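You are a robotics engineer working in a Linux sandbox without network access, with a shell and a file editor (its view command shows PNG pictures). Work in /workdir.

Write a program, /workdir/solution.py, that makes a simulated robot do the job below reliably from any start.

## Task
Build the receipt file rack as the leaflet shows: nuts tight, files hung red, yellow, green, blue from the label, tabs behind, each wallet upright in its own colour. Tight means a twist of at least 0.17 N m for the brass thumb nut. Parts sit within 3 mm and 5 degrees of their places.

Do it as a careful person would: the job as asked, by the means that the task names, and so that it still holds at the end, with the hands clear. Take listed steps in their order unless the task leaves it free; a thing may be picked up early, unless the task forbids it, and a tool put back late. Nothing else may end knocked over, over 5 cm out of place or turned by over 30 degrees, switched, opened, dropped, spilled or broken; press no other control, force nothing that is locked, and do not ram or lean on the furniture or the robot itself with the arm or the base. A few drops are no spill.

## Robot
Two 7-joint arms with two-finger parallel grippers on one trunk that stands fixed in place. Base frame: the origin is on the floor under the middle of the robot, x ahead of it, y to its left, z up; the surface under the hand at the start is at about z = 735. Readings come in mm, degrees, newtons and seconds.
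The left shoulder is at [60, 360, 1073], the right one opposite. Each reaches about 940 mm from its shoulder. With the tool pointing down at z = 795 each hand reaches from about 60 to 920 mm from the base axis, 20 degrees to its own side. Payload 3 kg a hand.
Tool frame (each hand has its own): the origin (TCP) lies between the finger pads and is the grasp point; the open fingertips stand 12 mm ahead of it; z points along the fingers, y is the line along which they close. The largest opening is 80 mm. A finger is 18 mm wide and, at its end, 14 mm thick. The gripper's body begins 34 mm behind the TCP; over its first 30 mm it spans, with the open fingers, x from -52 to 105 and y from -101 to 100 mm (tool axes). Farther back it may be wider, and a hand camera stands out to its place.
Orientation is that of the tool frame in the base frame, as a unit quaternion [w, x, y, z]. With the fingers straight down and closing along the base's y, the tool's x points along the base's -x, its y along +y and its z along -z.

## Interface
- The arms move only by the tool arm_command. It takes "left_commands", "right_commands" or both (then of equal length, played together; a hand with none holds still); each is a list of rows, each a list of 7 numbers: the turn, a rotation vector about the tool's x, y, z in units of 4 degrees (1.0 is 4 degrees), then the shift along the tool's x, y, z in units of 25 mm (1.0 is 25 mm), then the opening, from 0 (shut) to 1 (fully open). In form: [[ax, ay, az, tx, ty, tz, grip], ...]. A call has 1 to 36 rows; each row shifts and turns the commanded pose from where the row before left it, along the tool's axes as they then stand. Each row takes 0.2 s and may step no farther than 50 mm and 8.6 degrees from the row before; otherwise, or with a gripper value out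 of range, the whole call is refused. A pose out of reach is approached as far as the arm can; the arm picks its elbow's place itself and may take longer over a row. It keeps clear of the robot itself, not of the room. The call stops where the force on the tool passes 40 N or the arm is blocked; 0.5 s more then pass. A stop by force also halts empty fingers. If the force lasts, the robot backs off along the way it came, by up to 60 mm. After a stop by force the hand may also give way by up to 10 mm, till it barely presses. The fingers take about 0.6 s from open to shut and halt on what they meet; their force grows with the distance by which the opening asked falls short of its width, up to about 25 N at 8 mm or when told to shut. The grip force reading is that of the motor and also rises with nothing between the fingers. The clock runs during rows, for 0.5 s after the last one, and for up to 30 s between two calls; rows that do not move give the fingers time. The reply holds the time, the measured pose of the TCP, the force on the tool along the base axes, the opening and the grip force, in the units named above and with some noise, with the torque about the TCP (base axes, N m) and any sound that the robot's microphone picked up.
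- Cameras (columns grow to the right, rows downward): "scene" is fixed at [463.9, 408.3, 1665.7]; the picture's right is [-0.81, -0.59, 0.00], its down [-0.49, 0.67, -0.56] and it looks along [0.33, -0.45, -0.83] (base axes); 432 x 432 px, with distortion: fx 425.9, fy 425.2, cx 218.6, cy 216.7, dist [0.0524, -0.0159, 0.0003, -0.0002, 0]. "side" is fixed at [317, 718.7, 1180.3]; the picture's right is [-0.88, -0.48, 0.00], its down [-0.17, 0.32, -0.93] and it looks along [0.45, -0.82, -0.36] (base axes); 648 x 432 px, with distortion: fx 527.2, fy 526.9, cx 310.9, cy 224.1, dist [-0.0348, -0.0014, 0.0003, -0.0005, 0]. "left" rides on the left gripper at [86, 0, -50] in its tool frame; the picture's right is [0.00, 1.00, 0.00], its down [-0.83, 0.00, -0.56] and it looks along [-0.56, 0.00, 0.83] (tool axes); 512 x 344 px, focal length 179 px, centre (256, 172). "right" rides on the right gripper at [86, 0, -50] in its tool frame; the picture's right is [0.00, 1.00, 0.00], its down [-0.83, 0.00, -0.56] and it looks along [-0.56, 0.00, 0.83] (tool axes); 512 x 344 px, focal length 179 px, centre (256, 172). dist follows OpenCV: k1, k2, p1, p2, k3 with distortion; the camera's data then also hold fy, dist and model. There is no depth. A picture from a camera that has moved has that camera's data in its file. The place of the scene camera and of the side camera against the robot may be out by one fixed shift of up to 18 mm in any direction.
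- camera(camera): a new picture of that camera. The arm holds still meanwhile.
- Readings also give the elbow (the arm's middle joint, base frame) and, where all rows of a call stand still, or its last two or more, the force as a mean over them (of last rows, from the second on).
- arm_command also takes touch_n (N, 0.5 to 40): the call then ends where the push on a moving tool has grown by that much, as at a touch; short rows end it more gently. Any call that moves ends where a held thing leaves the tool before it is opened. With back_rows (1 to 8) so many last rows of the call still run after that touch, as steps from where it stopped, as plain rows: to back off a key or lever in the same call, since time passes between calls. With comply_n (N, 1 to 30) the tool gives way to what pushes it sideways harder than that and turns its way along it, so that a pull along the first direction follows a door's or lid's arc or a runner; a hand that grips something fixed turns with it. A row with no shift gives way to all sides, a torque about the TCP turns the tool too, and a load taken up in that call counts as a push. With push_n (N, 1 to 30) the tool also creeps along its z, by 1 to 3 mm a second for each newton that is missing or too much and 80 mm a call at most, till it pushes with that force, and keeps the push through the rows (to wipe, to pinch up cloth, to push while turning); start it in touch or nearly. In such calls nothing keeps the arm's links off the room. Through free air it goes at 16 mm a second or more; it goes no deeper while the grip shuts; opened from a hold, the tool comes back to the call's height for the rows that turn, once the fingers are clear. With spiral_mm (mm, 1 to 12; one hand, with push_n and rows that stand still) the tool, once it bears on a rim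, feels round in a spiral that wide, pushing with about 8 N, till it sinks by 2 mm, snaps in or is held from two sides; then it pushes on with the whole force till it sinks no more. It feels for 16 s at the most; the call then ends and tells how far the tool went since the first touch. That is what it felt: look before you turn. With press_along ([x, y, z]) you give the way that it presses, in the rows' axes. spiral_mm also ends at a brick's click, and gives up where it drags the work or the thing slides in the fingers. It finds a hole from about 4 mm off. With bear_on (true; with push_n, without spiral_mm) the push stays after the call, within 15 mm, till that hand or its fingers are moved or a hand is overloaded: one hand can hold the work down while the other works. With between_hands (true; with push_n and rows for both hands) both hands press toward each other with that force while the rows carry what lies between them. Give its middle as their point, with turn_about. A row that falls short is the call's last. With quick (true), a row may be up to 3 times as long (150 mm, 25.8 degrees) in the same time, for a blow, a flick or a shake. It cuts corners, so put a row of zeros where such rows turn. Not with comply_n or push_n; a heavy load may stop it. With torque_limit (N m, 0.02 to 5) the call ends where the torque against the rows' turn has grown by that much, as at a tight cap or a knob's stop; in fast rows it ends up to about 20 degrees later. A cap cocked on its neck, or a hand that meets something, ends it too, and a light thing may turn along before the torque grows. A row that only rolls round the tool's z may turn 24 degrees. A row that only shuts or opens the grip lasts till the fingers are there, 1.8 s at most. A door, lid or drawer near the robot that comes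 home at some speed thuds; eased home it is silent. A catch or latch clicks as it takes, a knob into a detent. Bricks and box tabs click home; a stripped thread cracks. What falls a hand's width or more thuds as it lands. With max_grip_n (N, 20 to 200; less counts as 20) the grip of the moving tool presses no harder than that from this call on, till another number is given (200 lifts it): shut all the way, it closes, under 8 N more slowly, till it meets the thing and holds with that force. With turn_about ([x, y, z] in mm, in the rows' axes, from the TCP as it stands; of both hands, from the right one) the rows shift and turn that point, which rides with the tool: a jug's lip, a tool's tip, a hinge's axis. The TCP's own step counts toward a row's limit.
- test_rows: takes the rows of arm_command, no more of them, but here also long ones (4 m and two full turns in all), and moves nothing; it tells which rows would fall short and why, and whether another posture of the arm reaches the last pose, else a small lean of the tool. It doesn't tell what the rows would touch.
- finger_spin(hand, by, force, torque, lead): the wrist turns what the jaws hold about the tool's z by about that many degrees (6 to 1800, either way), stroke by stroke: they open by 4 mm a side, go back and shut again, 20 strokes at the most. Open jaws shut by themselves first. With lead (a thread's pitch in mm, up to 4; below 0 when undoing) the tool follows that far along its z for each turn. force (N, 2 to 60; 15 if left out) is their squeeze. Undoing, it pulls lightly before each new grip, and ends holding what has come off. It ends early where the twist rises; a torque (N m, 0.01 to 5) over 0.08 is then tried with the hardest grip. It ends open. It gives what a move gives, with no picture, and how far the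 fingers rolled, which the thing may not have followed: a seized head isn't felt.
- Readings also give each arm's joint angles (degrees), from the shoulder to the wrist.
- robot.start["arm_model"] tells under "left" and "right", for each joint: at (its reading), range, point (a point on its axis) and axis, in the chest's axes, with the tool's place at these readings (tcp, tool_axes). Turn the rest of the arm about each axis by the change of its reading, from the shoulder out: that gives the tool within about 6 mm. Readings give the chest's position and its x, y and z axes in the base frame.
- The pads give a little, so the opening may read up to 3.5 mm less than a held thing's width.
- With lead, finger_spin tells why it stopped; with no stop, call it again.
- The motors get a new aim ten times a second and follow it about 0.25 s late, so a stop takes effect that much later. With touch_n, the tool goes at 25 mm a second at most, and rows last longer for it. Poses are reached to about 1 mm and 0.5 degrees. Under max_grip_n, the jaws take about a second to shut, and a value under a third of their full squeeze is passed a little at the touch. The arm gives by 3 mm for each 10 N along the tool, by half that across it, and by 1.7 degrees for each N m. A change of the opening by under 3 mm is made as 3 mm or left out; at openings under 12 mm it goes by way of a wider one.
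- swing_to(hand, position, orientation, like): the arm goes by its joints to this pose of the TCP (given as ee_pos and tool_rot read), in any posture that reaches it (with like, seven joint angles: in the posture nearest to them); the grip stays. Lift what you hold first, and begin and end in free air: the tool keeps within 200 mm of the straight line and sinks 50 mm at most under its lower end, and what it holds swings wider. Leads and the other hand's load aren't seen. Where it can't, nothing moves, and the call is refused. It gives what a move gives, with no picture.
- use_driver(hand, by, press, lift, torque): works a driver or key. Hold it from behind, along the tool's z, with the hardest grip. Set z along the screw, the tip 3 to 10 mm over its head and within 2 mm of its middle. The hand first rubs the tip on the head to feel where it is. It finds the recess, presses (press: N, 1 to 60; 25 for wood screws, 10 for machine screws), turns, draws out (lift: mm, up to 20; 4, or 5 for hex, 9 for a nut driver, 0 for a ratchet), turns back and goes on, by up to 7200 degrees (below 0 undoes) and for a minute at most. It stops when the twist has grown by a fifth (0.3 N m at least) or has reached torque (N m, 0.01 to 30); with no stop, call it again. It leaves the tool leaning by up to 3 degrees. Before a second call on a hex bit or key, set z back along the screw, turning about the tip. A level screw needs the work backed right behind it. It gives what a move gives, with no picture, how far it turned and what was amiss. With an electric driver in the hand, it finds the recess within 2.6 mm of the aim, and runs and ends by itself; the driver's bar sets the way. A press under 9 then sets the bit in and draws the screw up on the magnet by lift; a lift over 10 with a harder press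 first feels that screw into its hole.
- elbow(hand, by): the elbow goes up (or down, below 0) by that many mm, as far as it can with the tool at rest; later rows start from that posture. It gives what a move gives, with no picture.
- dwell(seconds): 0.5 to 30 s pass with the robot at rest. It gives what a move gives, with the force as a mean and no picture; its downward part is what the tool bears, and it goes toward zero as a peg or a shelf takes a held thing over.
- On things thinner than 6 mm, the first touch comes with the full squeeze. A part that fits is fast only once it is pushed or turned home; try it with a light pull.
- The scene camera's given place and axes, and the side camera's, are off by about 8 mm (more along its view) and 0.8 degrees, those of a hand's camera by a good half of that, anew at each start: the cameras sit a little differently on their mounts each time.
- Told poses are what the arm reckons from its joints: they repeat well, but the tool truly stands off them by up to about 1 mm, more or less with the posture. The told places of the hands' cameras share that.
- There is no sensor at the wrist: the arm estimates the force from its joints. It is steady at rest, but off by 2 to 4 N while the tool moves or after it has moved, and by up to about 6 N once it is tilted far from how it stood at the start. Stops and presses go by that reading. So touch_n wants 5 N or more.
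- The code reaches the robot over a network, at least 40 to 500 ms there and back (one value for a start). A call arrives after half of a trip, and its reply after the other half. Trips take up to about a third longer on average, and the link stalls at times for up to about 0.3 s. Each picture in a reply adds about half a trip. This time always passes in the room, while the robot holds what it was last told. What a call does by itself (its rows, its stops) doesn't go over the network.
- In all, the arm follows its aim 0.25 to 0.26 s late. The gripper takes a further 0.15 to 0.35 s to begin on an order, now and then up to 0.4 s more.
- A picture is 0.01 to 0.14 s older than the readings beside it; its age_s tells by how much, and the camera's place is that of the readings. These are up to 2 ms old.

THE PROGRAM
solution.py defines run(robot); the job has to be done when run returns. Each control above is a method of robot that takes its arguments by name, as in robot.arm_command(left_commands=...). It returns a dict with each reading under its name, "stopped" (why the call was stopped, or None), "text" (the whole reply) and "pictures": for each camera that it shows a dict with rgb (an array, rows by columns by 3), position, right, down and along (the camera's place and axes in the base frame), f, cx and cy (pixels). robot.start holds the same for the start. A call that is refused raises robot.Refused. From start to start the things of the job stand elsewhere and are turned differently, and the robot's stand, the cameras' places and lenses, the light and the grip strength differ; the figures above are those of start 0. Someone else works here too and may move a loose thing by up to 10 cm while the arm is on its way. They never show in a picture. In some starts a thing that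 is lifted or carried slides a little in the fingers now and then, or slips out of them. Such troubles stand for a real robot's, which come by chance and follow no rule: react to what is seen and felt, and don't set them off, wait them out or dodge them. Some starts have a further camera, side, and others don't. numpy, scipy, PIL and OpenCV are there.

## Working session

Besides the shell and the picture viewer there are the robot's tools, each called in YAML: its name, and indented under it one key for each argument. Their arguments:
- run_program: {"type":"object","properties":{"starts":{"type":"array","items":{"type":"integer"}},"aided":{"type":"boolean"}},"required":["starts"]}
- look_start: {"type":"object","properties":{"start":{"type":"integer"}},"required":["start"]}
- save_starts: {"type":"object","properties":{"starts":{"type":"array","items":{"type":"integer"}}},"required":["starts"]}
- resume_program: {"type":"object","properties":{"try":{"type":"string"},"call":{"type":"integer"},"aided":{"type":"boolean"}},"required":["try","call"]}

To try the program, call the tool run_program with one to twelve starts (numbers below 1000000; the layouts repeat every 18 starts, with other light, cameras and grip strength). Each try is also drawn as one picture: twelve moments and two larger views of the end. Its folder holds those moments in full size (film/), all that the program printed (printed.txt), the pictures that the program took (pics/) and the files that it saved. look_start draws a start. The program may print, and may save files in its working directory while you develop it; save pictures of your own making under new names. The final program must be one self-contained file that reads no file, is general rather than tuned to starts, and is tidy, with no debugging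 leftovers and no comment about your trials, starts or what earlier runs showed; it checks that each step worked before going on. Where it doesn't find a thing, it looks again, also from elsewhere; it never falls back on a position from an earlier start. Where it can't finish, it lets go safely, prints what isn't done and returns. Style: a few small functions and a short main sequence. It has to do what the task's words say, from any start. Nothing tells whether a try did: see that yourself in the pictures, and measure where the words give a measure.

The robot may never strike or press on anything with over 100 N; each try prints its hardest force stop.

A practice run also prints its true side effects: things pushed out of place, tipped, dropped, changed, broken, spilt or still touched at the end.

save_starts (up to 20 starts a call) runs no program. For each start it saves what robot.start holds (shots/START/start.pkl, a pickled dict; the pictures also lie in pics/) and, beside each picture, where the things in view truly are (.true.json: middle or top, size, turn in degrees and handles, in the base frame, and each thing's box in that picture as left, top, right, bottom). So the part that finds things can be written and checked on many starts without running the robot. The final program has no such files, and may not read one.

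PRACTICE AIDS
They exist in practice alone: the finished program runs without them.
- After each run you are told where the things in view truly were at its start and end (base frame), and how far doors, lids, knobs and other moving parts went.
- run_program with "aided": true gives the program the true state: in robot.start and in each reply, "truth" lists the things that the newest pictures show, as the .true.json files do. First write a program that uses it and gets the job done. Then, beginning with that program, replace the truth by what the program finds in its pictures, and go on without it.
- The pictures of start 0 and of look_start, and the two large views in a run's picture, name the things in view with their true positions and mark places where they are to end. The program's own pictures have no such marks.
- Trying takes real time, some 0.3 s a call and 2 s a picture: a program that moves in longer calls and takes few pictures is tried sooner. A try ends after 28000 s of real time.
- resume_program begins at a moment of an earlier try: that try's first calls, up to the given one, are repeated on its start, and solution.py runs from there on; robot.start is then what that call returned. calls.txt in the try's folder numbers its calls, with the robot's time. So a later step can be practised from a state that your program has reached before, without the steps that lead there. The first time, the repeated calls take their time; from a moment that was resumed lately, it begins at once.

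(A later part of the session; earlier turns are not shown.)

run_program:
  starts: [36,37,38,39,40,41,42,43,44,45]
  aided: true

```text
start 36: the program ran to its end; ended at 311 s after 218 calls; force stops 0; side effects: none; picture: runs/039_start36/film.png
truly, at the start (base frame, mm): granite weight middle [614.0, -413.0, 759.0], turned -114.0 degrees; square post middle [720.0, -268.0, 826.0], turned -90.0 degrees; square post middle [775.0, -268.0, 826.0], turned -90.0 degrees; square post middle [830.0, -268.0, 826.0], turned -90.0 degrees; square post middle [885.0, -268.0, 826.0], turned -90.0 degrees; file rail middle [610.0, -86.0, 755.0], turned -90.0 degrees; file rail middle [657.0, -86.0, 755.0], turned -90.0 degrees; red receipt file middle [795.0, 187.0, 817.0], turned 0.0 degrees; red paper wallet middle [810.0, -383.0, 812.0], turned 0.0 degrees; yellow receipt file middle [795.0, 319.0, 817.0], turned 0.0 degrees; yellow paper wallet middle [810.0, -487.0, 812.0], turned 0.0 degrees; green receipt file middle [795.0, 121.0, 817.0], turned 0.0 degrees; green paper wallet middle [810.0, -331.0, 812.0], turned 0.0 degrees; blue receipt file middle [795.0, 253.0, 817.0], turned 0.0 degrees; blue paper wallet middle [810.0, -435.0, 812.0], turned 0.0 degrees; brass thumb nut middle [630.0, 279.0, 751.0], turned -90.0 degrees
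truly, at the end (base frame, mm): granite weight middle [802.0, -88.0, 765.0], turned -90.0 degrees; square post middle [712.0, -153.0, 848.0], turned -85.0 degrees; square post middle [775.0, -268.0, 826.0], turned -90.0 degrees; square post middle [830.0, -268.0, 826.0], turned -90.0 degrees; square post middle [885.0, -268.0, 826.0], turned -90.0 degrees; file rail middle [634.0, -106.0, 755.0], turned -90.0 degrees; file rail middle [657.0, -86.0, 755.0], turned -90.0 degrees; red receipt file middle [795.0, 187.0, 817.0], turned 0.0 degrees; red paper wallet middle [810.0, -383.0, 812.0], turned 0.0 degrees; yellow receipt file middle [795.0, 319.0, 817.0], turned 0.0 degrees; yellow paper wallet middle [810.0, -496.0, 812.0], turned 0.0 degrees; green receipt file middle [794.0, 121.0, 817.0], turned 0.0 degrees; green paper wallet middle [810.0, -331.0, 812.0], turned 0.0 degrees; blue receipt file middle [795.0, 253.0, 817.0], turned 0.0 degrees; blue paper wallet middle [809.0, -464.0, 814.0], turned 0.0 degrees; brass thumb nut middle [630.0, 279.0, 751.0], turned -90.0 degrees

start 37: the program ran to its end; ended at 280 s after 234 calls; force stops 0; side effects: none; picture: runs/039_start37/film.png
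truly, at the start (base frame, mm): granite weight middle [612.0, -281.0, 759.0], turned 171.0 degrees; square post middle [720.0, -168.0, 826.0], turned -90.0 degrees; square post middle [775.0, -168.0, 826.0], turned -90.0 degrees; square post middle [830.0, -168.0, 826.0], turned -90.0 degrees; square post middle [885.0, -168.0, 826.0], turned -90.0 degrees; file rail middle [610.0, 14.0, 755.0], turned -90.0 degrees; file rail middle [657.0, 14.0, 755.0], turned -90.0 degrees; red receipt file middle [795.0, 287.0, 817.0], turned 0.0 degrees; red paper wallet middle [810.0, -283.0, 812.0], turned 0.0 degrees; yellow receipt file middle [795.0, 419.0, 817.0], turned 0.0 degrees; yellow paper wallet middle [810.0, -387.0, 812.0], turned 0.0 degrees; green receipt file middle [795.0, 221.0, 817.0], turned 0.0 degrees; green paper wallet middle [810.0, -231.0, 812.0], turned 0.0 degrees; blue receipt file middle [795.0, 353.0, 817.0], turned 0.0 degrees; blue paper wallet middle [810.0, -335.0, 812.0], turned 0.0 degrees; brass thumb nut middle [630.0, 379.0, 751.0], turned -90.0 degrees
truly, at the end (base frame, mm): granite weight middle [801.0, 13.0, 765.0], turned -90.0 degrees; square post middle [716.0, -62.0, 772.0], turned 22.0 degrees; square post middle [775.0, -168.0, 826.0], turned -90.0 degrees; square post middle [830.0, -168.0, 826.0], turned -90.0 degrees; square post middle [885.0, -168.0, 826.0], turned -90.0 degrees; file rail middle [611.0, 13.0, 755.0], turned -90.0 degrees; file rail middle [657.0, 14.0, 755.0], turned -90.0 degrees; red receipt file middle [795.0, 287.0, 817.0], turned 0.0 degrees; red paper wallet middle [810.0, -292.0, 812.0], turned 0.0 degrees; yellow receipt file middle [797.0, 420.0, 817.0], turned 0.0 degrees; yellow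 paper wallet middle [810.0, -387.0, 812.0], turned 0.0 degrees; green receipt file middle [795.0, 222.0, 817.0], turned -2.0 degrees; green paper wallet middle [810.0, -260.0, 814.0], turned 0.0 degrees; blue receipt file middle [796.0, 354.0, 817.0], turned 0.0 degrees; blue paper wallet middle [810.0, -335.0, 812.0], turned 0.0 degrees; brass thumb nut middle [630.0, 379.0, 751.0], turned -90.0 degrees

start 38: the program ran to its end; ended at 272 s after 233 calls; force stops 0; side effects: none; picture: runs/039_start38/film.png
truly, at the start (base frame, mm): granite weight middle [663.0, -397.0, 759.0], turned -99.0 degrees; square post middle [720.0, -268.0, 826.0], turned -90.0 degrees; square post middle [775.0, -268.0, 826.0], turned -90.0 degrees; square post middle [830.0, -268.0, 826.0], turned -90.0 degrees; square post middle [885.0, -268.0, 826.0], turned -90.0 degrees; file rail middle [610.0, -86.0, 755.0], turned -90.0 degrees; file rail middle [657.0, -86.0, 755.0], turned -90.0 degrees; red receipt file middle [795.0, 187.0, 817.0], turned 0.0 degrees; red paper wallet middle [810.0, -383.0, 812.0], turned 0.0 degrees; yellow receipt file middle [795.0, 319.0, 817.0], turned 0.0 degrees; yellow paper wallet middle [810.0, -487.0, 812.0], turned 0.0 degrees; green receipt file middle [795.0, 121.0, 817.0], turned 0.0 degrees; green paper wallet middle [810.0, -331.0, 812.0], turned 0.0 degrees; blue receipt file middle [795.0, 253.0, 817.0], turned 0.0 degrees; blue paper wallet middle [810.0, -435.0, 812.0], turned 0.0 degrees; brass thumb nut middle [639.0, 283.0, 751.0], turned -100.0 degrees
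truly, at the end (base frame, mm): granite weight middle [801.0, -85.0, 765.0], turned 90.0 degrees; square post middle [730.0, -82.0, 772.0], turned -7.0 degrees; square post middle [775.0, -268.0, 826.0], turned -90.0 degrees; square post middle [830.0, -268.0, 826.0], turned -90.0 degrees; square post middle [885.0, -268.0, 826.0], turned -90.0 degrees; file rail middle [611.0, -86.0, 755.0], turned -90.0 degrees; file rail middle [657.0, -86.0, 755.0], turned -90.0 degrees; red receipt file middle [790.0, 267.0, 774.0], turned 3.0 degrees; red paper wallet middle [810.0, -383.0, 812.0], turned 0.0 degrees; yellow receipt file middle [796.0, 410.0, 755.0], turned 0.0 degrees; yellow paper wallet middle [809.0, -487.0, 812.0], turned 0.0 degrees; green receipt file middle [795.0, 121.0, 817.0], turned 0.0 degrees; green paper wallet middle [810.0, -331.0, 812.0], turned 0.0 degrees; blue receipt file middle [819.0, 253.0, 802.0], turned -33.0 degrees; blue paper wallet middle [810.0, -435.0, 812.0], turned 0.0 degrees; brass thumb nut middle [639.0, 283.0, 751.0], turned -100.0 degrees

start 39: the program ran to its end; ended at 409 s after 253 calls; force stops 0; side effects: none; picture: runs/039_start39/film.png
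truly, at the start (base frame, mm): granite weight middle [672.0, -371.0, 759.0], turned -108.0 degrees; square post middle [720.0, -168.0, 826.0], turned -90.0 degrees; square post middle [775.0, -168.0, 826.0], turned -90.0 degrees; square post middle [830.0, -168.0, 826.0], turned -90.0 degrees; square post middle [885.0, -168.0, 826.0], turned -90.0 degrees; file rail middle [610.0, 14.0, 755.0], turned -90.0 degrees; file rail middle [657.0, 14.0, 755.0], turned -90.0 degrees; red receipt file middle [795.0, 287.0, 817.0], turned 0.0 degrees; red paper wallet middle [810.0, -283.0, 812.0], turned 0.0 degrees; yellow receipt file middle [795.0, 419.0, 817.0], turned 0.0 degrees; yellow paper wallet middle [810.0, -387.0, 812.0], turned 0.0 degrees; green receipt file middle [795.0, 221.0, 817.0], turned 0.0 degrees; green paper wallet middle [810.0, -231.0, 812.0], turned 0.0 degrees; blue receipt file middle [795.0, 353.0, 817.0], turned 0.0 degrees; blue paper wallet middle [810.0, -335.0, 812.0], turned 0.0 degrees; brass thumb nut middle [630.0, 379.0, 751.0], turned -90.0 degrees
truly, at the end (base frame, mm): granite weight middle [802.0, 11.0, 765.0], turned -90.0 degrees; square post middle [700.0, 86.0, 772.0], turned 20.0 degrees; square post middle [775.0, -168.0, 826.0], turned -90.0 degrees; square post middle [830.0, -168.0, 826.0], turned -90.0 degrees; square post middle [885.0, -168.0, 826.0], turned -90.0 degrees; file rail middle [611.0, 13.0, 755.0], turned -90.0 degrees; file rail middle [657.0, 14.0, 755.0], turned -90.0 degrees; red receipt file middle [794.0, 216.0, 793.0], turned -3.0 degrees; red paper wallet middle [810.0, -283.0, 812.0], turned 0.0 degrees; yellow receipt file middle [795.0, 375.0, 788.0], turned -2.0 degrees; yellow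 paper wallet middle [809.0, -386.0, 812.0], turned 0.0 degrees; green receipt file middle [792.0, 153.0, 794.0], turned -3.0 degrees; green paper wallet middle [810.0, -231.0, 812.0], turned 0.0 degrees; blue receipt file middle [784.0, 302.0, 786.0], turned -2.0 degrees; blue paper wallet middle [810.0, -335.0, 812.0], turned -1.0 degrees; brass thumb nut middle [630.0, 379.0, 751.0], turned -90.0 degrees
weight: the right hand met something on its way

start 40: the program ran to its end; ended at 336 s after 252 calls; force stops 0; side effects: none; picture: runs/039_start40/film.png
truly, at the start (base frame, mm): granite weight middle [645.0, -433.0, 759.0], turned -115.0 degrees; square post middle [720.0, -218.0, 826.0], turned -90.0 degrees; square post middle [775.0, -218.0, 826.0], turned -90.0 degrees; square post middle [830.0, -218.0, 826.0], turned -90.0 degrees; square post middle [885.0, -218.0, 826.0], turned -90.0 degrees; file rail middle [610.0, -36.0, 755.0], turned -90.0 degrees; file rail middle [657.0, -36.0, 755.0], turned -90.0 degrees; red receipt file middle [795.0, 237.0, 817.0], turned 0.0 degrees; red paper wallet middle [810.0, -333.0, 812.0], turned 0.0 degrees; yellow receipt file middle [795.0, 369.0, 817.0], turned 0.0 degrees; yellow paper wallet middle [810.0, -437.0, 812.0], turned 0.0 degrees; green receipt file middle [795.0, 171.0, 817.0], turned 0.0 degrees; green paper wallet middle [810.0, -281.0, 812.0], turned 0.0 degrees; blue receipt file middle [795.0, 303.0, 817.0], turned 0.0 degrees; blue paper wallet middle [810.0, -385.0, 812.0], turned 0.0 degrees; brass thumb nut middle [630.0, 329.0, 751.0], turned -90.0 degrees
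truly, at the end (base frame, mm): granite weight middle [801.0, -37.0, 765.0], turned -90.0 degrees; square post middle [706.0, -13.0, 772.0], turned -65.0 degrees; square post middle [775.0, -218.0, 826.0], turned -90.0 degrees; square post middle [830.0, -218.0, 826.0], turned -90.0 degrees; square post middle [885.0, -218.0, 826.0], turned -90.0 degrees; file rail middle [611.0, -39.0, 755.0], turned -90.0 degrees; file rail middle [657.0, -36.0, 755.0], turned -90.0 degrees; red receipt file middle [794.0, 322.0, 775.0], turned 1.0 degrees; red paper wallet middle [810.0, -342.0, 812.0], turned 0.0 degrees; yellow receipt file middle [795.0, 459.0, 755.0], turned 0.0 degrees; yellow paper wallet middle [810.0, -437.0, 812.0], turned 0.0 degrees; green receipt file middle [795.0, 169.0, 817.0], turned 1.0 degrees; green paper wallet middle [811.0, -310.0, 814.0], turned 0.0 degrees; blue receipt file middle [788.0, 270.0, 794.0], turned 0.0 degrees; blue paper wallet middle [810.0, -385.0, 812.0], turned 0.0 degrees; brass thumb nut middle [630.0, 329.0, 751.0], turned -90.0 degrees
weight: the right hand met something on its way

start 41: the program ran to its end; ended at 401 s after 248 calls; force stops 0; side effects: none; picture: runs/039_start41/film.png
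truly, at the start (base frame, mm): granite weight middle [626.0, -325.0, 759.0], turned 152.0 degrees; square post middle [720.0, -168.0, 826.0], turned -90.0 degrees; square post middle [775.0, -168.0, 826.0], turned -90.0 degrees; square post middle [830.0, -168.0, 826.0], turned -90.0 degrees; square post middle [885.0, -168.0, 826.0], turned -90.0 degrees; file rail middle [610.0, 14.0, 755.0], turned -90.0 degrees; file rail middle [657.0, 14.0, 755.0], turned -90.0 degrees; red receipt file middle [795.0, 287.0, 817.0], turned 0.0 degrees; red paper wallet middle [810.0, -283.0, 812.0], turned 0.0 degrees; yellow receipt file middle [795.0, 419.0, 817.0], turned 0.0 degrees; yellow paper wallet middle [810.0, -387.0, 812.0], turned 0.0 degrees; green receipt file middle [795.0, 221.0, 817.0], turned 0.0 degrees; green paper wallet middle [810.0, -231.0, 812.0], turned 0.0 degrees; blue receipt file middle [795.0, 353.0, 817.0], turned 0.0 degrees; blue paper wallet middle [810.0, -335.0, 812.0], turned 0.0 degrees; brass thumb nut middle [630.0, 379.0, 751.0], turned -90.0 degrees
truly, at the end (base frame, mm): granite weight middle [802.0, 13.0, 765.0], turned -90.0 degrees; square post middle [738.0, 57.0, 772.0], turned -72.0 degrees; square post middle [775.0, -168.0, 826.0], turned -90.0 degrees; square post middle [830.0, -168.0, 826.0], turned -90.0 degrees; square post middle [885.0, -168.0, 826.0], turned -90.0 degrees; file rail middle [618.0, 14.0, 755.0], turned -90.0 degrees; file rail middle [657.0, 14.0, 755.0], turned -90.0 degrees; red receipt file middle [797.0, 287.0, 817.0], turned 0.0 degrees; red paper wallet middle [810.0, -283.0, 812.0], turned 0.0 degrees; yellow receipt file middle [795.0, 419.0, 817.0], turned 0.0 degrees; yellow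 paper wallet middle [810.0, -358.0, 814.0], turned 0.0 degrees; green receipt file middle [805.0, 195.0, 829.0], turned -13.0 degrees; green paper wallet middle [810.0, -231.0, 812.0], turned 0.0 degrees; blue receipt file middle [795.0, 353.0, 817.0], turned 0.0 degrees; blue paper wallet middle [810.0, -326.0, 812.0], turned 0.0 degrees; brass thumb nut middle [630.0, 379.0, 751.0], turned -90.0 degrees

start 42: the program ran to its end; ended at 339 s after 257 calls; force stops 0; side effects: none; picture: runs/039_start42/film.png
truly, at the start (base frame, mm): granite weight middle [644.0, -354.0, 759.0], turned 119.0 degrees; square post middle [720.0, -168.0, 826.0], turned -90.0 degrees; square post middle [775.0, -168.0, 826.0], turned -90.0 degrees; square post middle [830.0, -168.0, 826.0], turned -90.0 degrees; square post middle [885.0, -168.0, 826.0], turned -90.0 degrees; file rail middle [610.0, 14.0, 755.0], turned -90.0 degrees; file rail middle [657.0, 14.0, 755.0], turned -90.0 degrees; red receipt file middle [795.0, 287.0, 817.0], turned 0.0 degrees; red paper wallet middle [810.0, -283.0, 812.0], turned 0.0 degrees; yellow receipt file middle [795.0, 419.0, 817.0], turned 0.0 degrees; yellow paper wallet middle [810.0, -387.0, 812.0], turned 0.0 degrees; green receipt file middle [795.0, 221.0, 817.0], turned 0.0 degrees; green paper wallet middle [810.0, -231.0, 812.0], turned 0.0 degrees; blue receipt file middle [795.0, 353.0, 817.0], turned 0.0 degrees; blue paper wallet middle [810.0, -335.0, 812.0], turned 0.0 degrees; brass thumb nut middle [642.0, 397.0, 751.0], turned 102.0 degrees
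truly, at the end (base frame, mm): granite weight middle [801.0, 11.0, 765.0], turned -90.0 degrees; square post middle [716.0, -62.0, 772.0], turned 31.0 degrees; square post middle [775.0, -168.0, 826.0], turned -90.0 degrees; square post middle [830.0, -168.0, 826.0], turned -90.0 degrees; square post middle [885.0, -168.0, 826.0], turned -90.0 degrees; file rail middle [617.0, 13.0, 755.0], turned -90.0 degrees; file rail middle [657.0, 14.0, 755.0], turned -90.0 degrees; red receipt file middle [795.0, 287.0, 817.0], turned 0.0 degrees; red paper wallet middle [807.0, -284.0, 812.0], turned 0.0 degrees; yellow receipt file middle [797.0, 419.0, 817.0], turned 0.0 degrees; yellow paper wallet middle [810.0, -387.0, 812.0], turned 0.0 degrees; green receipt file middle [795.0, 221.0, 817.0], turned 0.0 degrees; green paper wallet middle [813.0, -232.0, 812.0], turned 0.0 degrees; blue receipt file middle [794.0, 354.0, 817.0], turned 0.0 degrees; blue paper wallet middle [810.0, -335.0, 812.0], turned 0.0 degrees; brass thumb nut middle [642.0, 397.0, 751.0], turned 102.0 degrees

start 43: the program ran to its end; ended at 271 s after 216 calls; force stops 0; side effects: none; picture: runs/039_start43/film.png
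truly, at the start (base frame, mm): granite weight middle [617.0, -306.0, 759.0], turned -13.0 degrees; square post middle [720.0, -168.0, 826.0], turned -90.0 degrees; square post middle [775.0, -168.0, 826.0], turned -90.0 degrees; square post middle [830.0, -168.0, 826.0], turned -90.0 degrees; square post middle [885.0, -168.0, 826.0], turned -90.0 degrees; file rail middle [610.0, 14.0, 755.0], turned -90.0 degrees; file rail middle [657.0, 14.0, 755.0], turned -90.0 degrees; red receipt file middle [795.0, 287.0, 817.0], turned 0.0 degrees; red paper wallet middle [810.0, -283.0, 812.0], turned 0.0 degrees; yellow receipt file middle [795.0, 419.0, 817.0], turned 0.0 degrees; yellow paper wallet middle [810.0, -387.0, 812.0], turned 0.0 degrees; green receipt file middle [795.0, 221.0, 817.0], turned 0.0 degrees; green paper wallet middle [810.0, -231.0, 812.0], turned 0.0 degrees; blue receipt file middle [795.0, 353.0, 817.0], turned 0.0 degrees; blue paper wallet middle [810.0, -335.0, 812.0], turned 0.0 degrees; brass thumb nut middle [630.0, 379.0, 751.0], turned -90.0 degrees
truly, at the end (base frame, mm): granite weight middle [802.0, 11.0, 765.0], turned 90.0 degrees; square post middle [720.0, -168.0, 826.0], turned -90.0 degrees; square post middle [775.0, -160.0, 826.0], turned -90.0 degrees; square post middle [830.0, -160.0, 826.0], turned -90.0 degrees; square post middle [885.0, -160.0, 826.0], turned -90.0 degrees; file rail middle [610.0, 14.0, 755.0], turned -90.0 degrees; file rail middle [657.0, 14.0, 755.0], turned -90.0 degrees; red receipt file middle [794.0, 369.0, 775.0], turned 1.0 degrees; red paper wallet middle [807.0, -283.0, 812.0], turned 0.0 degrees; yellow receipt file middle [795.0, 509.0, 755.0], turned 0.0 degrees; yellow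 paper wallet middle [810.0, -387.0, 812.0], turned 0.0 degrees; green receipt file middle [794.0, 295.0, 791.0], turned 1.0 degrees; green paper wallet middle [811.0, -200.0, 813.0], turned 0.0 degrees; blue receipt file middle [762.0, 209.0, 781.0], turned 1.0 degrees; blue paper wallet middle [810.0, -335.0, 812.0], turned 0.0 degrees; brass thumb nut middle [630.0, 379.0, 751.0], turned -90.0 degrees

start 44: the program ran to its end; ended at 329 s after 233 calls; force stops 0; side effects: none; picture: runs/039_start44/film.png
truly, at the start (base frame, mm): granite weight middle [623.0, -286.0, 759.0], turned -12.0 degrees; square post middle [720.0, -118.0, 826.0], turned -90.0 degrees; square post middle [775.0, -118.0, 826.0], turned -90.0 degrees; square post middle [830.0, -118.0, 826.0], turned -90.0 degrees; square post middle [885.0, -118.0, 826.0], turned -90.0 degrees; file rail middle [610.0, 64.0, 755.0], turned -90.0 degrees; file rail middle [657.0, 64.0, 755.0], turned -90.0 degrees; red receipt file middle [795.0, 337.0, 817.0], turned 0.0 degrees; red paper wallet middle [810.0, -233.0, 812.0], turned 0.0 degrees; yellow receipt file middle [795.0, 469.0, 817.0], turned 0.0 degrees; yellow paper wallet middle [810.0, -337.0, 812.0], turned 0.0 degrees; green receipt file middle [795.0, 271.0, 817.0], turned 0.0 degrees; green paper wallet middle [810.0, -181.0, 812.0], turned 0.0 degrees; blue receipt file middle [795.0, 403.0, 817.0], turned 0.0 degrees; blue paper wallet middle [810.0, -285.0, 812.0], turned 0.0 degrees; brass thumb nut middle [630.0, 429.0, 751.0], turned -90.0 degrees
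truly, at the end (base frame, mm): granite weight middle [802.0, 61.0, 765.0], turned 90.0 degrees; square post middle [720.0, -118.0, 826.0], turned -90.0 degrees; square post middle [775.0, -118.0, 826.0], turned -90.0 degrees; square post middle [830.0, -118.0, 826.0], turned -90.0 degrees; square post middle [885.0, -118.0, 826.0], turned -90.0 degrees; file rail middle [613.0, 69.0, 755.0], turned -90.0 degrees; file rail middle [657.0, 64.0, 755.0], turned -90.0 degrees; red receipt file middle [729.0, 242.0, 786.0], turned -19.0 degrees; red paper wallet middle [810.0, -233.0, 812.0], turned 0.0 degrees; yellow receipt file middle [795.0, 559.0, 755.0], turned 0.0 degrees; yellow paper wallet middle [810.0, -346.0, 812.0], turned 0.0 degrees; green receipt file middle [805.0, 337.0, 759.0], turned -10.0 degrees; green paper wallet middle [810.0, -181.0, 812.0], turned 0.0 degrees; blue receipt file middle [793.0, 527.0, 787.0], turned 1.0 degrees; blue paper wallet middle [811.0, -314.0, 814.0], turned 0.0 degrees; brass thumb nut middle [630.0, 429.0, 751.0], turned -90.0 degrees

start 45: the program ran to its end; ended at 358 s after 249 calls; force stops 0; side effects: none; picture: runs/039_start45/film.png
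truly, at the start (base frame, mm): granite weight middle [634.0, -324.0, 759.0], turned 3.0 degrees; square post middle [720.0, -168.0, 826.0], turned -90.0 degrees; square post middle [775.0, -168.0, 826.0], turned -90.0 degrees; square post middle [830.0, -168.0, 826.0], turned -90.0 degrees; square post middle [885.0, -168.0, 826.0], turned -90.0 degrees; file rail middle [610.0, 14.0, 755.0], turned -90.0 degrees; file rail middle [657.0, 14.0, 755.0], turned -90.0 degrees; red receipt file middle [795.0, 287.0, 817.0], turned 0.0 degrees; red paper wallet middle [810.0, -283.0, 812.0], turned 0.0 degrees; yellow receipt file middle [795.0, 419.0, 817.0], turned 0.0 degrees; yellow paper wallet middle [810.0, -387.0, 812.0], turned 0.0 degrees; green receipt file middle [795.0, 221.0, 817.0], turned 0.0 degrees; green paper wallet middle [810.0, -231.0, 812.0], turned 0.0 degrees; blue receipt file middle [795.0, 353.0, 817.0], turned 0.0 degrees; blue paper wallet middle [810.0, -335.0, 812.0], turned 0.0 degrees; brass thumb nut middle [618.0, 398.0, 751.0], turned 65.0 degrees
truly, at the end (base frame, mm): granite weight middle [803.0, 12.0, 765.0], turned 90.0 degrees; square post middle [656.0, -52.0, 764.0], turned -171.0 degrees; square post middle [775.0, -168.0, 826.0], turned -90.0 degrees; square post middle [830.0, -168.0, 826.0], turned -90.0 degrees; square post middle [885.0, -168.0, 826.0], turned -90.0 degrees; file rail middle [611.0, 13.0, 755.0], turned -92.0 degrees; file rail middle [657.0, 14.0, 755.0], turned -90.0 degrees; red receipt file middle [795.0, 287.0, 817.0], turned 0.0 degrees; red paper wallet middle [817.0, -283.0, 812.0], turned 1.0 degrees; yellow receipt file middle [782.0, 336.0, 942.0], turned -17.0 degrees; yellow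 paper wallet middle [810.0, -387.0, 812.0], turned 0.0 degrees; green receipt file middle [795.0, 221.0, 817.0], turned 0.0 degrees; green paper wallet middle [808.0, -231.0, 812.0], turned 0.0 degrees; blue receipt file middle [792.0, 336.0, 817.0], turned -4.0 degrees; blue paper wallet middle [810.0, -335.0, 812.0], turned 0.0 degrees; brass thumb nut middle [638.0, 287.0, 755.0], turned 10.0 degrees
```

```bash
cd /workdir && ls && wc -l src/* dev/* && cat src/00_head.py src/10_arm.py
```

```text
__pycache__
dev
pics
runs
shots
solution.py
src
start0
tools_truth.py
v
   97 src/00_head.py
  124 src/10_arm.py
  249 src/20_vision.py
  199 src/30_job.py
   14 src/35_strays.py
   78 src/40_weight.py
   59 src/50_posts.py
   53 src/55_rails.py
  125 src/60_nuts.py
   90 src/70_files.py
   40 src/80_wallets.py
   33 src/90_main.py
   43 dev/base0.py
    5 dev/build.sh
   28 dev/cfg.py
   39 dev/dv.py
    3 dev/env.py
   18 dev/geo.py
   80 dev/hooks.py
    2 dev/log.sh
    7 dev/pics.py
    3 dev/s.sh
   15 dev/show.py
    4 dev/sum.sh
   10 dev/t.py
   23 dev/t2.py
   15 dev/t_cal.py
   27 dev/t_geo.py
   19 dev/t_loc.py
   25 dev/t_sight.py
   68 dev/vis0.py
 1595 total
"""Builds the receipt file rack: weight, posts, rails, nuts, files, wallets.

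Lengths are in mm and angles in degrees. Every part is found by fitting its edges to pictures of
the hand cameras, which are calibrated on the rack's base at the start.
"""
import cv2
import numpy as np
from scipy.spatial.transform import Rotation

X, Y, Z = np.eye(3)


class Trouble(Exception):
    """A step did not work."""


# ---------------------------------------------------------------- poses

def vec(*values):
    return np.array(values, float)


def unit(v):
    return v / np.maximum(np.linalg.norm(v, axis=-1, keepdims=True), 1e-9)


def pose(x=0., y=0., z=0., yaw=0., pitch=0., roll=0.):
    """A 4 x 4 pose. A positive pitch swings what hangs below it forward, a roll to the left."""
    T = np.eye(4)
    T[:3, :3] = Rotation.from_euler("ZYX", [yaw, -pitch, roll], degrees=True).as_matrix()
    T[:3, 3] = x, y, z
    return T


DOWN = np.diag([-1., 1., -1., 1.])      # fingers down, hand camera toward the robot
inv = np.linalg.inv


def at(T):
    return T[:3, 3].copy()


def moved(T, shift):
    return pose(*shift) @ T


def apply(T, points):
    return np.asarray(points, float) @ T[:3, :3].T + T[:3, 3]


def turn_of(T):
    return Rotation.from_matrix(T[:3, :3]).as_rotvec(degrees=True)


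def angle(A, B):
    return np.linalg.norm(turn_of(inv(A) @ B))


def tilt_of(T):
    return np.degrees(np.arccos(np.clip(T[2, 2], -1, 1)))


def yaw_of(T):
    return np.degrees(np.arctan2(-T[0, 1], T[1, 1]))


def about(point, turn):
    """The motion that turns things about a point by a rotation vector."""
    T = np.eye(4)
    T[:3, :3] = Rotation.from_rotvec(turn, degrees=True).as_matrix()
    return pose(*point) @ T @ pose(*-np.asarray(point))


def numbers(T):
    """The six numbers from which pose builds T."""
    return np.r_[at(T), Rotation.from_matrix(T[:3, :3]).as_euler("ZYX", degrees=True) * (1, -1, 1)]


def hand(*place):
    return pose(*place) @ DOWN


def blend(A, B, share):
    """A tool pose on the way from A to B, on which the hand never turns its back to the robot."""
    if angle(A, B) < 45:
        return pose(*share * (at(B) - at(A))) @ about(at(A), share * turn_of(B @ inv(A))) @ A
    return hand(*(1 - share) * numbers(A @ DOWN) + share * numbers(B @ DOWN))


def raised(T, height):
    return moved(T, (0, 0, max(0, height - T[2, 3])))


def shifted_to(T, x, y):
    return moved(T, (x - T[0, 3], y - T[1, 3], 0))


# ---------------------------------------------------------------- arms

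STRETCH = 719.          # shoulder to wrist, with the elbow straight


class Arm:
    """One arm with its gripper and hand camera."""

    def __init__(self, job, robot, name):
        self.job, self.robot, self.name, self.side = job, robot, name, 1 if name == "left" else -1
        self.shoulder = vec(*robot.start["chest position"]) + robot.start["arm_model"][name]["point"][0]
        self.mount, self.bias, self.white = np.zeros(6), np.zeros(3), np.ones(3)
        self.read(robot.start)
        self.aim, self.grip, self.holding = self.tool, min(self.width, 80.), False

    def read(self, reply):
        w, x, y, z = reply[self.name + "_tool_rot"]
        self.tool = pose(*reply[self.name + "_ee_pos"] - self.bias)
        self.tool[:3, :3] = Rotation.from_quat([x, y, z, w]).as_matrix()
        self.width = reply[self.name + "_gripper_width"]
        self.force = vec(*reply[self.name + "_wrist_force"])
        self.torque = vec(*reply[self.name + "_ft_torque"])
        self.joints = reply[self.name + "_joint angles"]

    def slack(self, T):
        """By how much the wrist stays within the arm's stretch at this tool pose."""
        wrist = at(T) - 207 * T[:3, 2] - self.shoulder
        along = wrist @ T[:3, 2]
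        return STRETCH - np.hypot(along, np.sqrt(wrist @ wrist - along ** 2) - 88)

    def rows(self, targets, step=40., turn=8.):
        """Rows that lead through the targets, in the whole tenths in which the arm takes them."""
        rows = []
        for target in targets:
            start = self.aim
            sweep = angle(start, target)
            if sweep >= 45:
                sweep = np.abs(numbers(target @ DOWN) - numbers(start @ DOWN))[3:].sum()
            count = np.ceil(max(1, np.linalg.norm(at(target) - at(start)) / step, sweep / turn))
            for share in np.arange(1, count + 1) / count:
                change = inv(self.aim) @ blend(start, target, share)
                spin, shift = turn_of(change).round(1), at(change).round(1)
                rows.append([*(spin / 4).tolist(), *(shift / 25).tolist(), self.grip / 80])
                self.aim = self.aim @ pose(*shift) @ about((0, 0, 0), spin)
        return rows

    def send(self, rows, **options):
        """Plays rows and tells whether they were stopped."""
        for first in range(0, len(rows), 36):
            reply = self.robot.arm_command(**{self.name + "_commands": rows[first:first + 36]}, **options)
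            self.read(reply)
            short = "short by" in reply["text"]
            if reply["stopped"] or short:
                self.aim = self.tool
            if self.holding and self.width < max(self.holding - 1.5, self.holding / 2):
                self.part_with()
                note("LOST", self.part.name, six(self.job.loose), self.width, "after", self.robot.last["time_s"] - self.since, at(self.tool) - self.whence)  #dev
                raise Trouble(f"the {self.part.name} slipped out of the fingers")
            if short:
                raise Trouble(f"the {self.name} arm cannot reach that far")
            if reply["stopped"]:
                return True
        return False

    def glide(self, *targets, step=40., turn=8.):
        """Commands a path, whether or not the hand is in touch with something."""
        if self.send(self.rows(targets, step, turn)):
            raise Trouble(f"the {self.name} hand met something on its way")

    def move(self, *targets, step=40., turn=8., within=3.):
        """Goes along a path that ends in free air, and makes up for what the hand is off at the end."""
        self.glide(*targets, step=step, turn=turn)
        error = inv(self.aim) @ self.tool
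        if max(np.linalg.norm(at(error)), 2.5 * np.linalg.norm(turn_of(error))) > within:
            self.aim = self.tool
            self.glide(targets[-1])

    def unwind(self):
        """Brings the joints back to their easy posture; the hand ends where it began."""
        x, y, z, w = Rotation.from_matrix(self.aim[:3, :3]).as_quat().tolist()
        self.read(self.robot.swing_to(hand=self.name, position=(at(self.aim) + self.bias).tolist(),
                                      orientation=[w, x, y, z], like=[0, -20, 0, 145, 0, 55, 0]))

    def feel(self, target, force=5., step=3.):
        """Moves slowly and tells whether the hand touched something."""
        start = self.aim
        touched = self.send(self.rows([target], step), touch_n=force)
        if touched:
            way = at(target) - at(start)
            self.aim = blend(start, target, (at(self.tool) - at(start)) @ way / (way @ way))
        return touched

    def press(self, target, force, way=-Z, step=4., **options):
        """Moves while it pushes one way with a force."""
        along = (way @ self.aim[:3, :3]).tolist()
        self.send(self.rows(4 * [target], step), push_n=force, press_along=along, **options)
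        self.aim = moved(self.aim, way * ((at(self.tool) - at(self.aim)) @ way))

    def part_with(self):
        """Notes where the held part leaves the fingers."""
        if self.holding:
            self.job.loose, self.holding = self.tool @ self.load, False

    def open(self, width):
        self.part_with()
        self.grip = float(width)
        self.send(self.rows([self.aim]))

    def shut(self, thickness):
        """Takes hold of a part of about that thickness."""
        self.open(0)
        if not max(thickness - 4, .3) < self.width < thickness + 2.5:
            raise Trouble(f"the grip closed to {self.width} mm on a part of {thickness} mm")
        self.holding = self.width
        self.since, self.whence = self.robot.last["time_s"], at(self.tool)  #dev

    def look(self):
        self.send(self.rows([self.aim]))
        picture = self.robot.camera(camera=self.name)["pictures"][self.name]
        picture["position"] = picture["position"] - self.bias
        self.view = View(picture, self.mount, self.white, self.tool, self.width)
        return self.view
```

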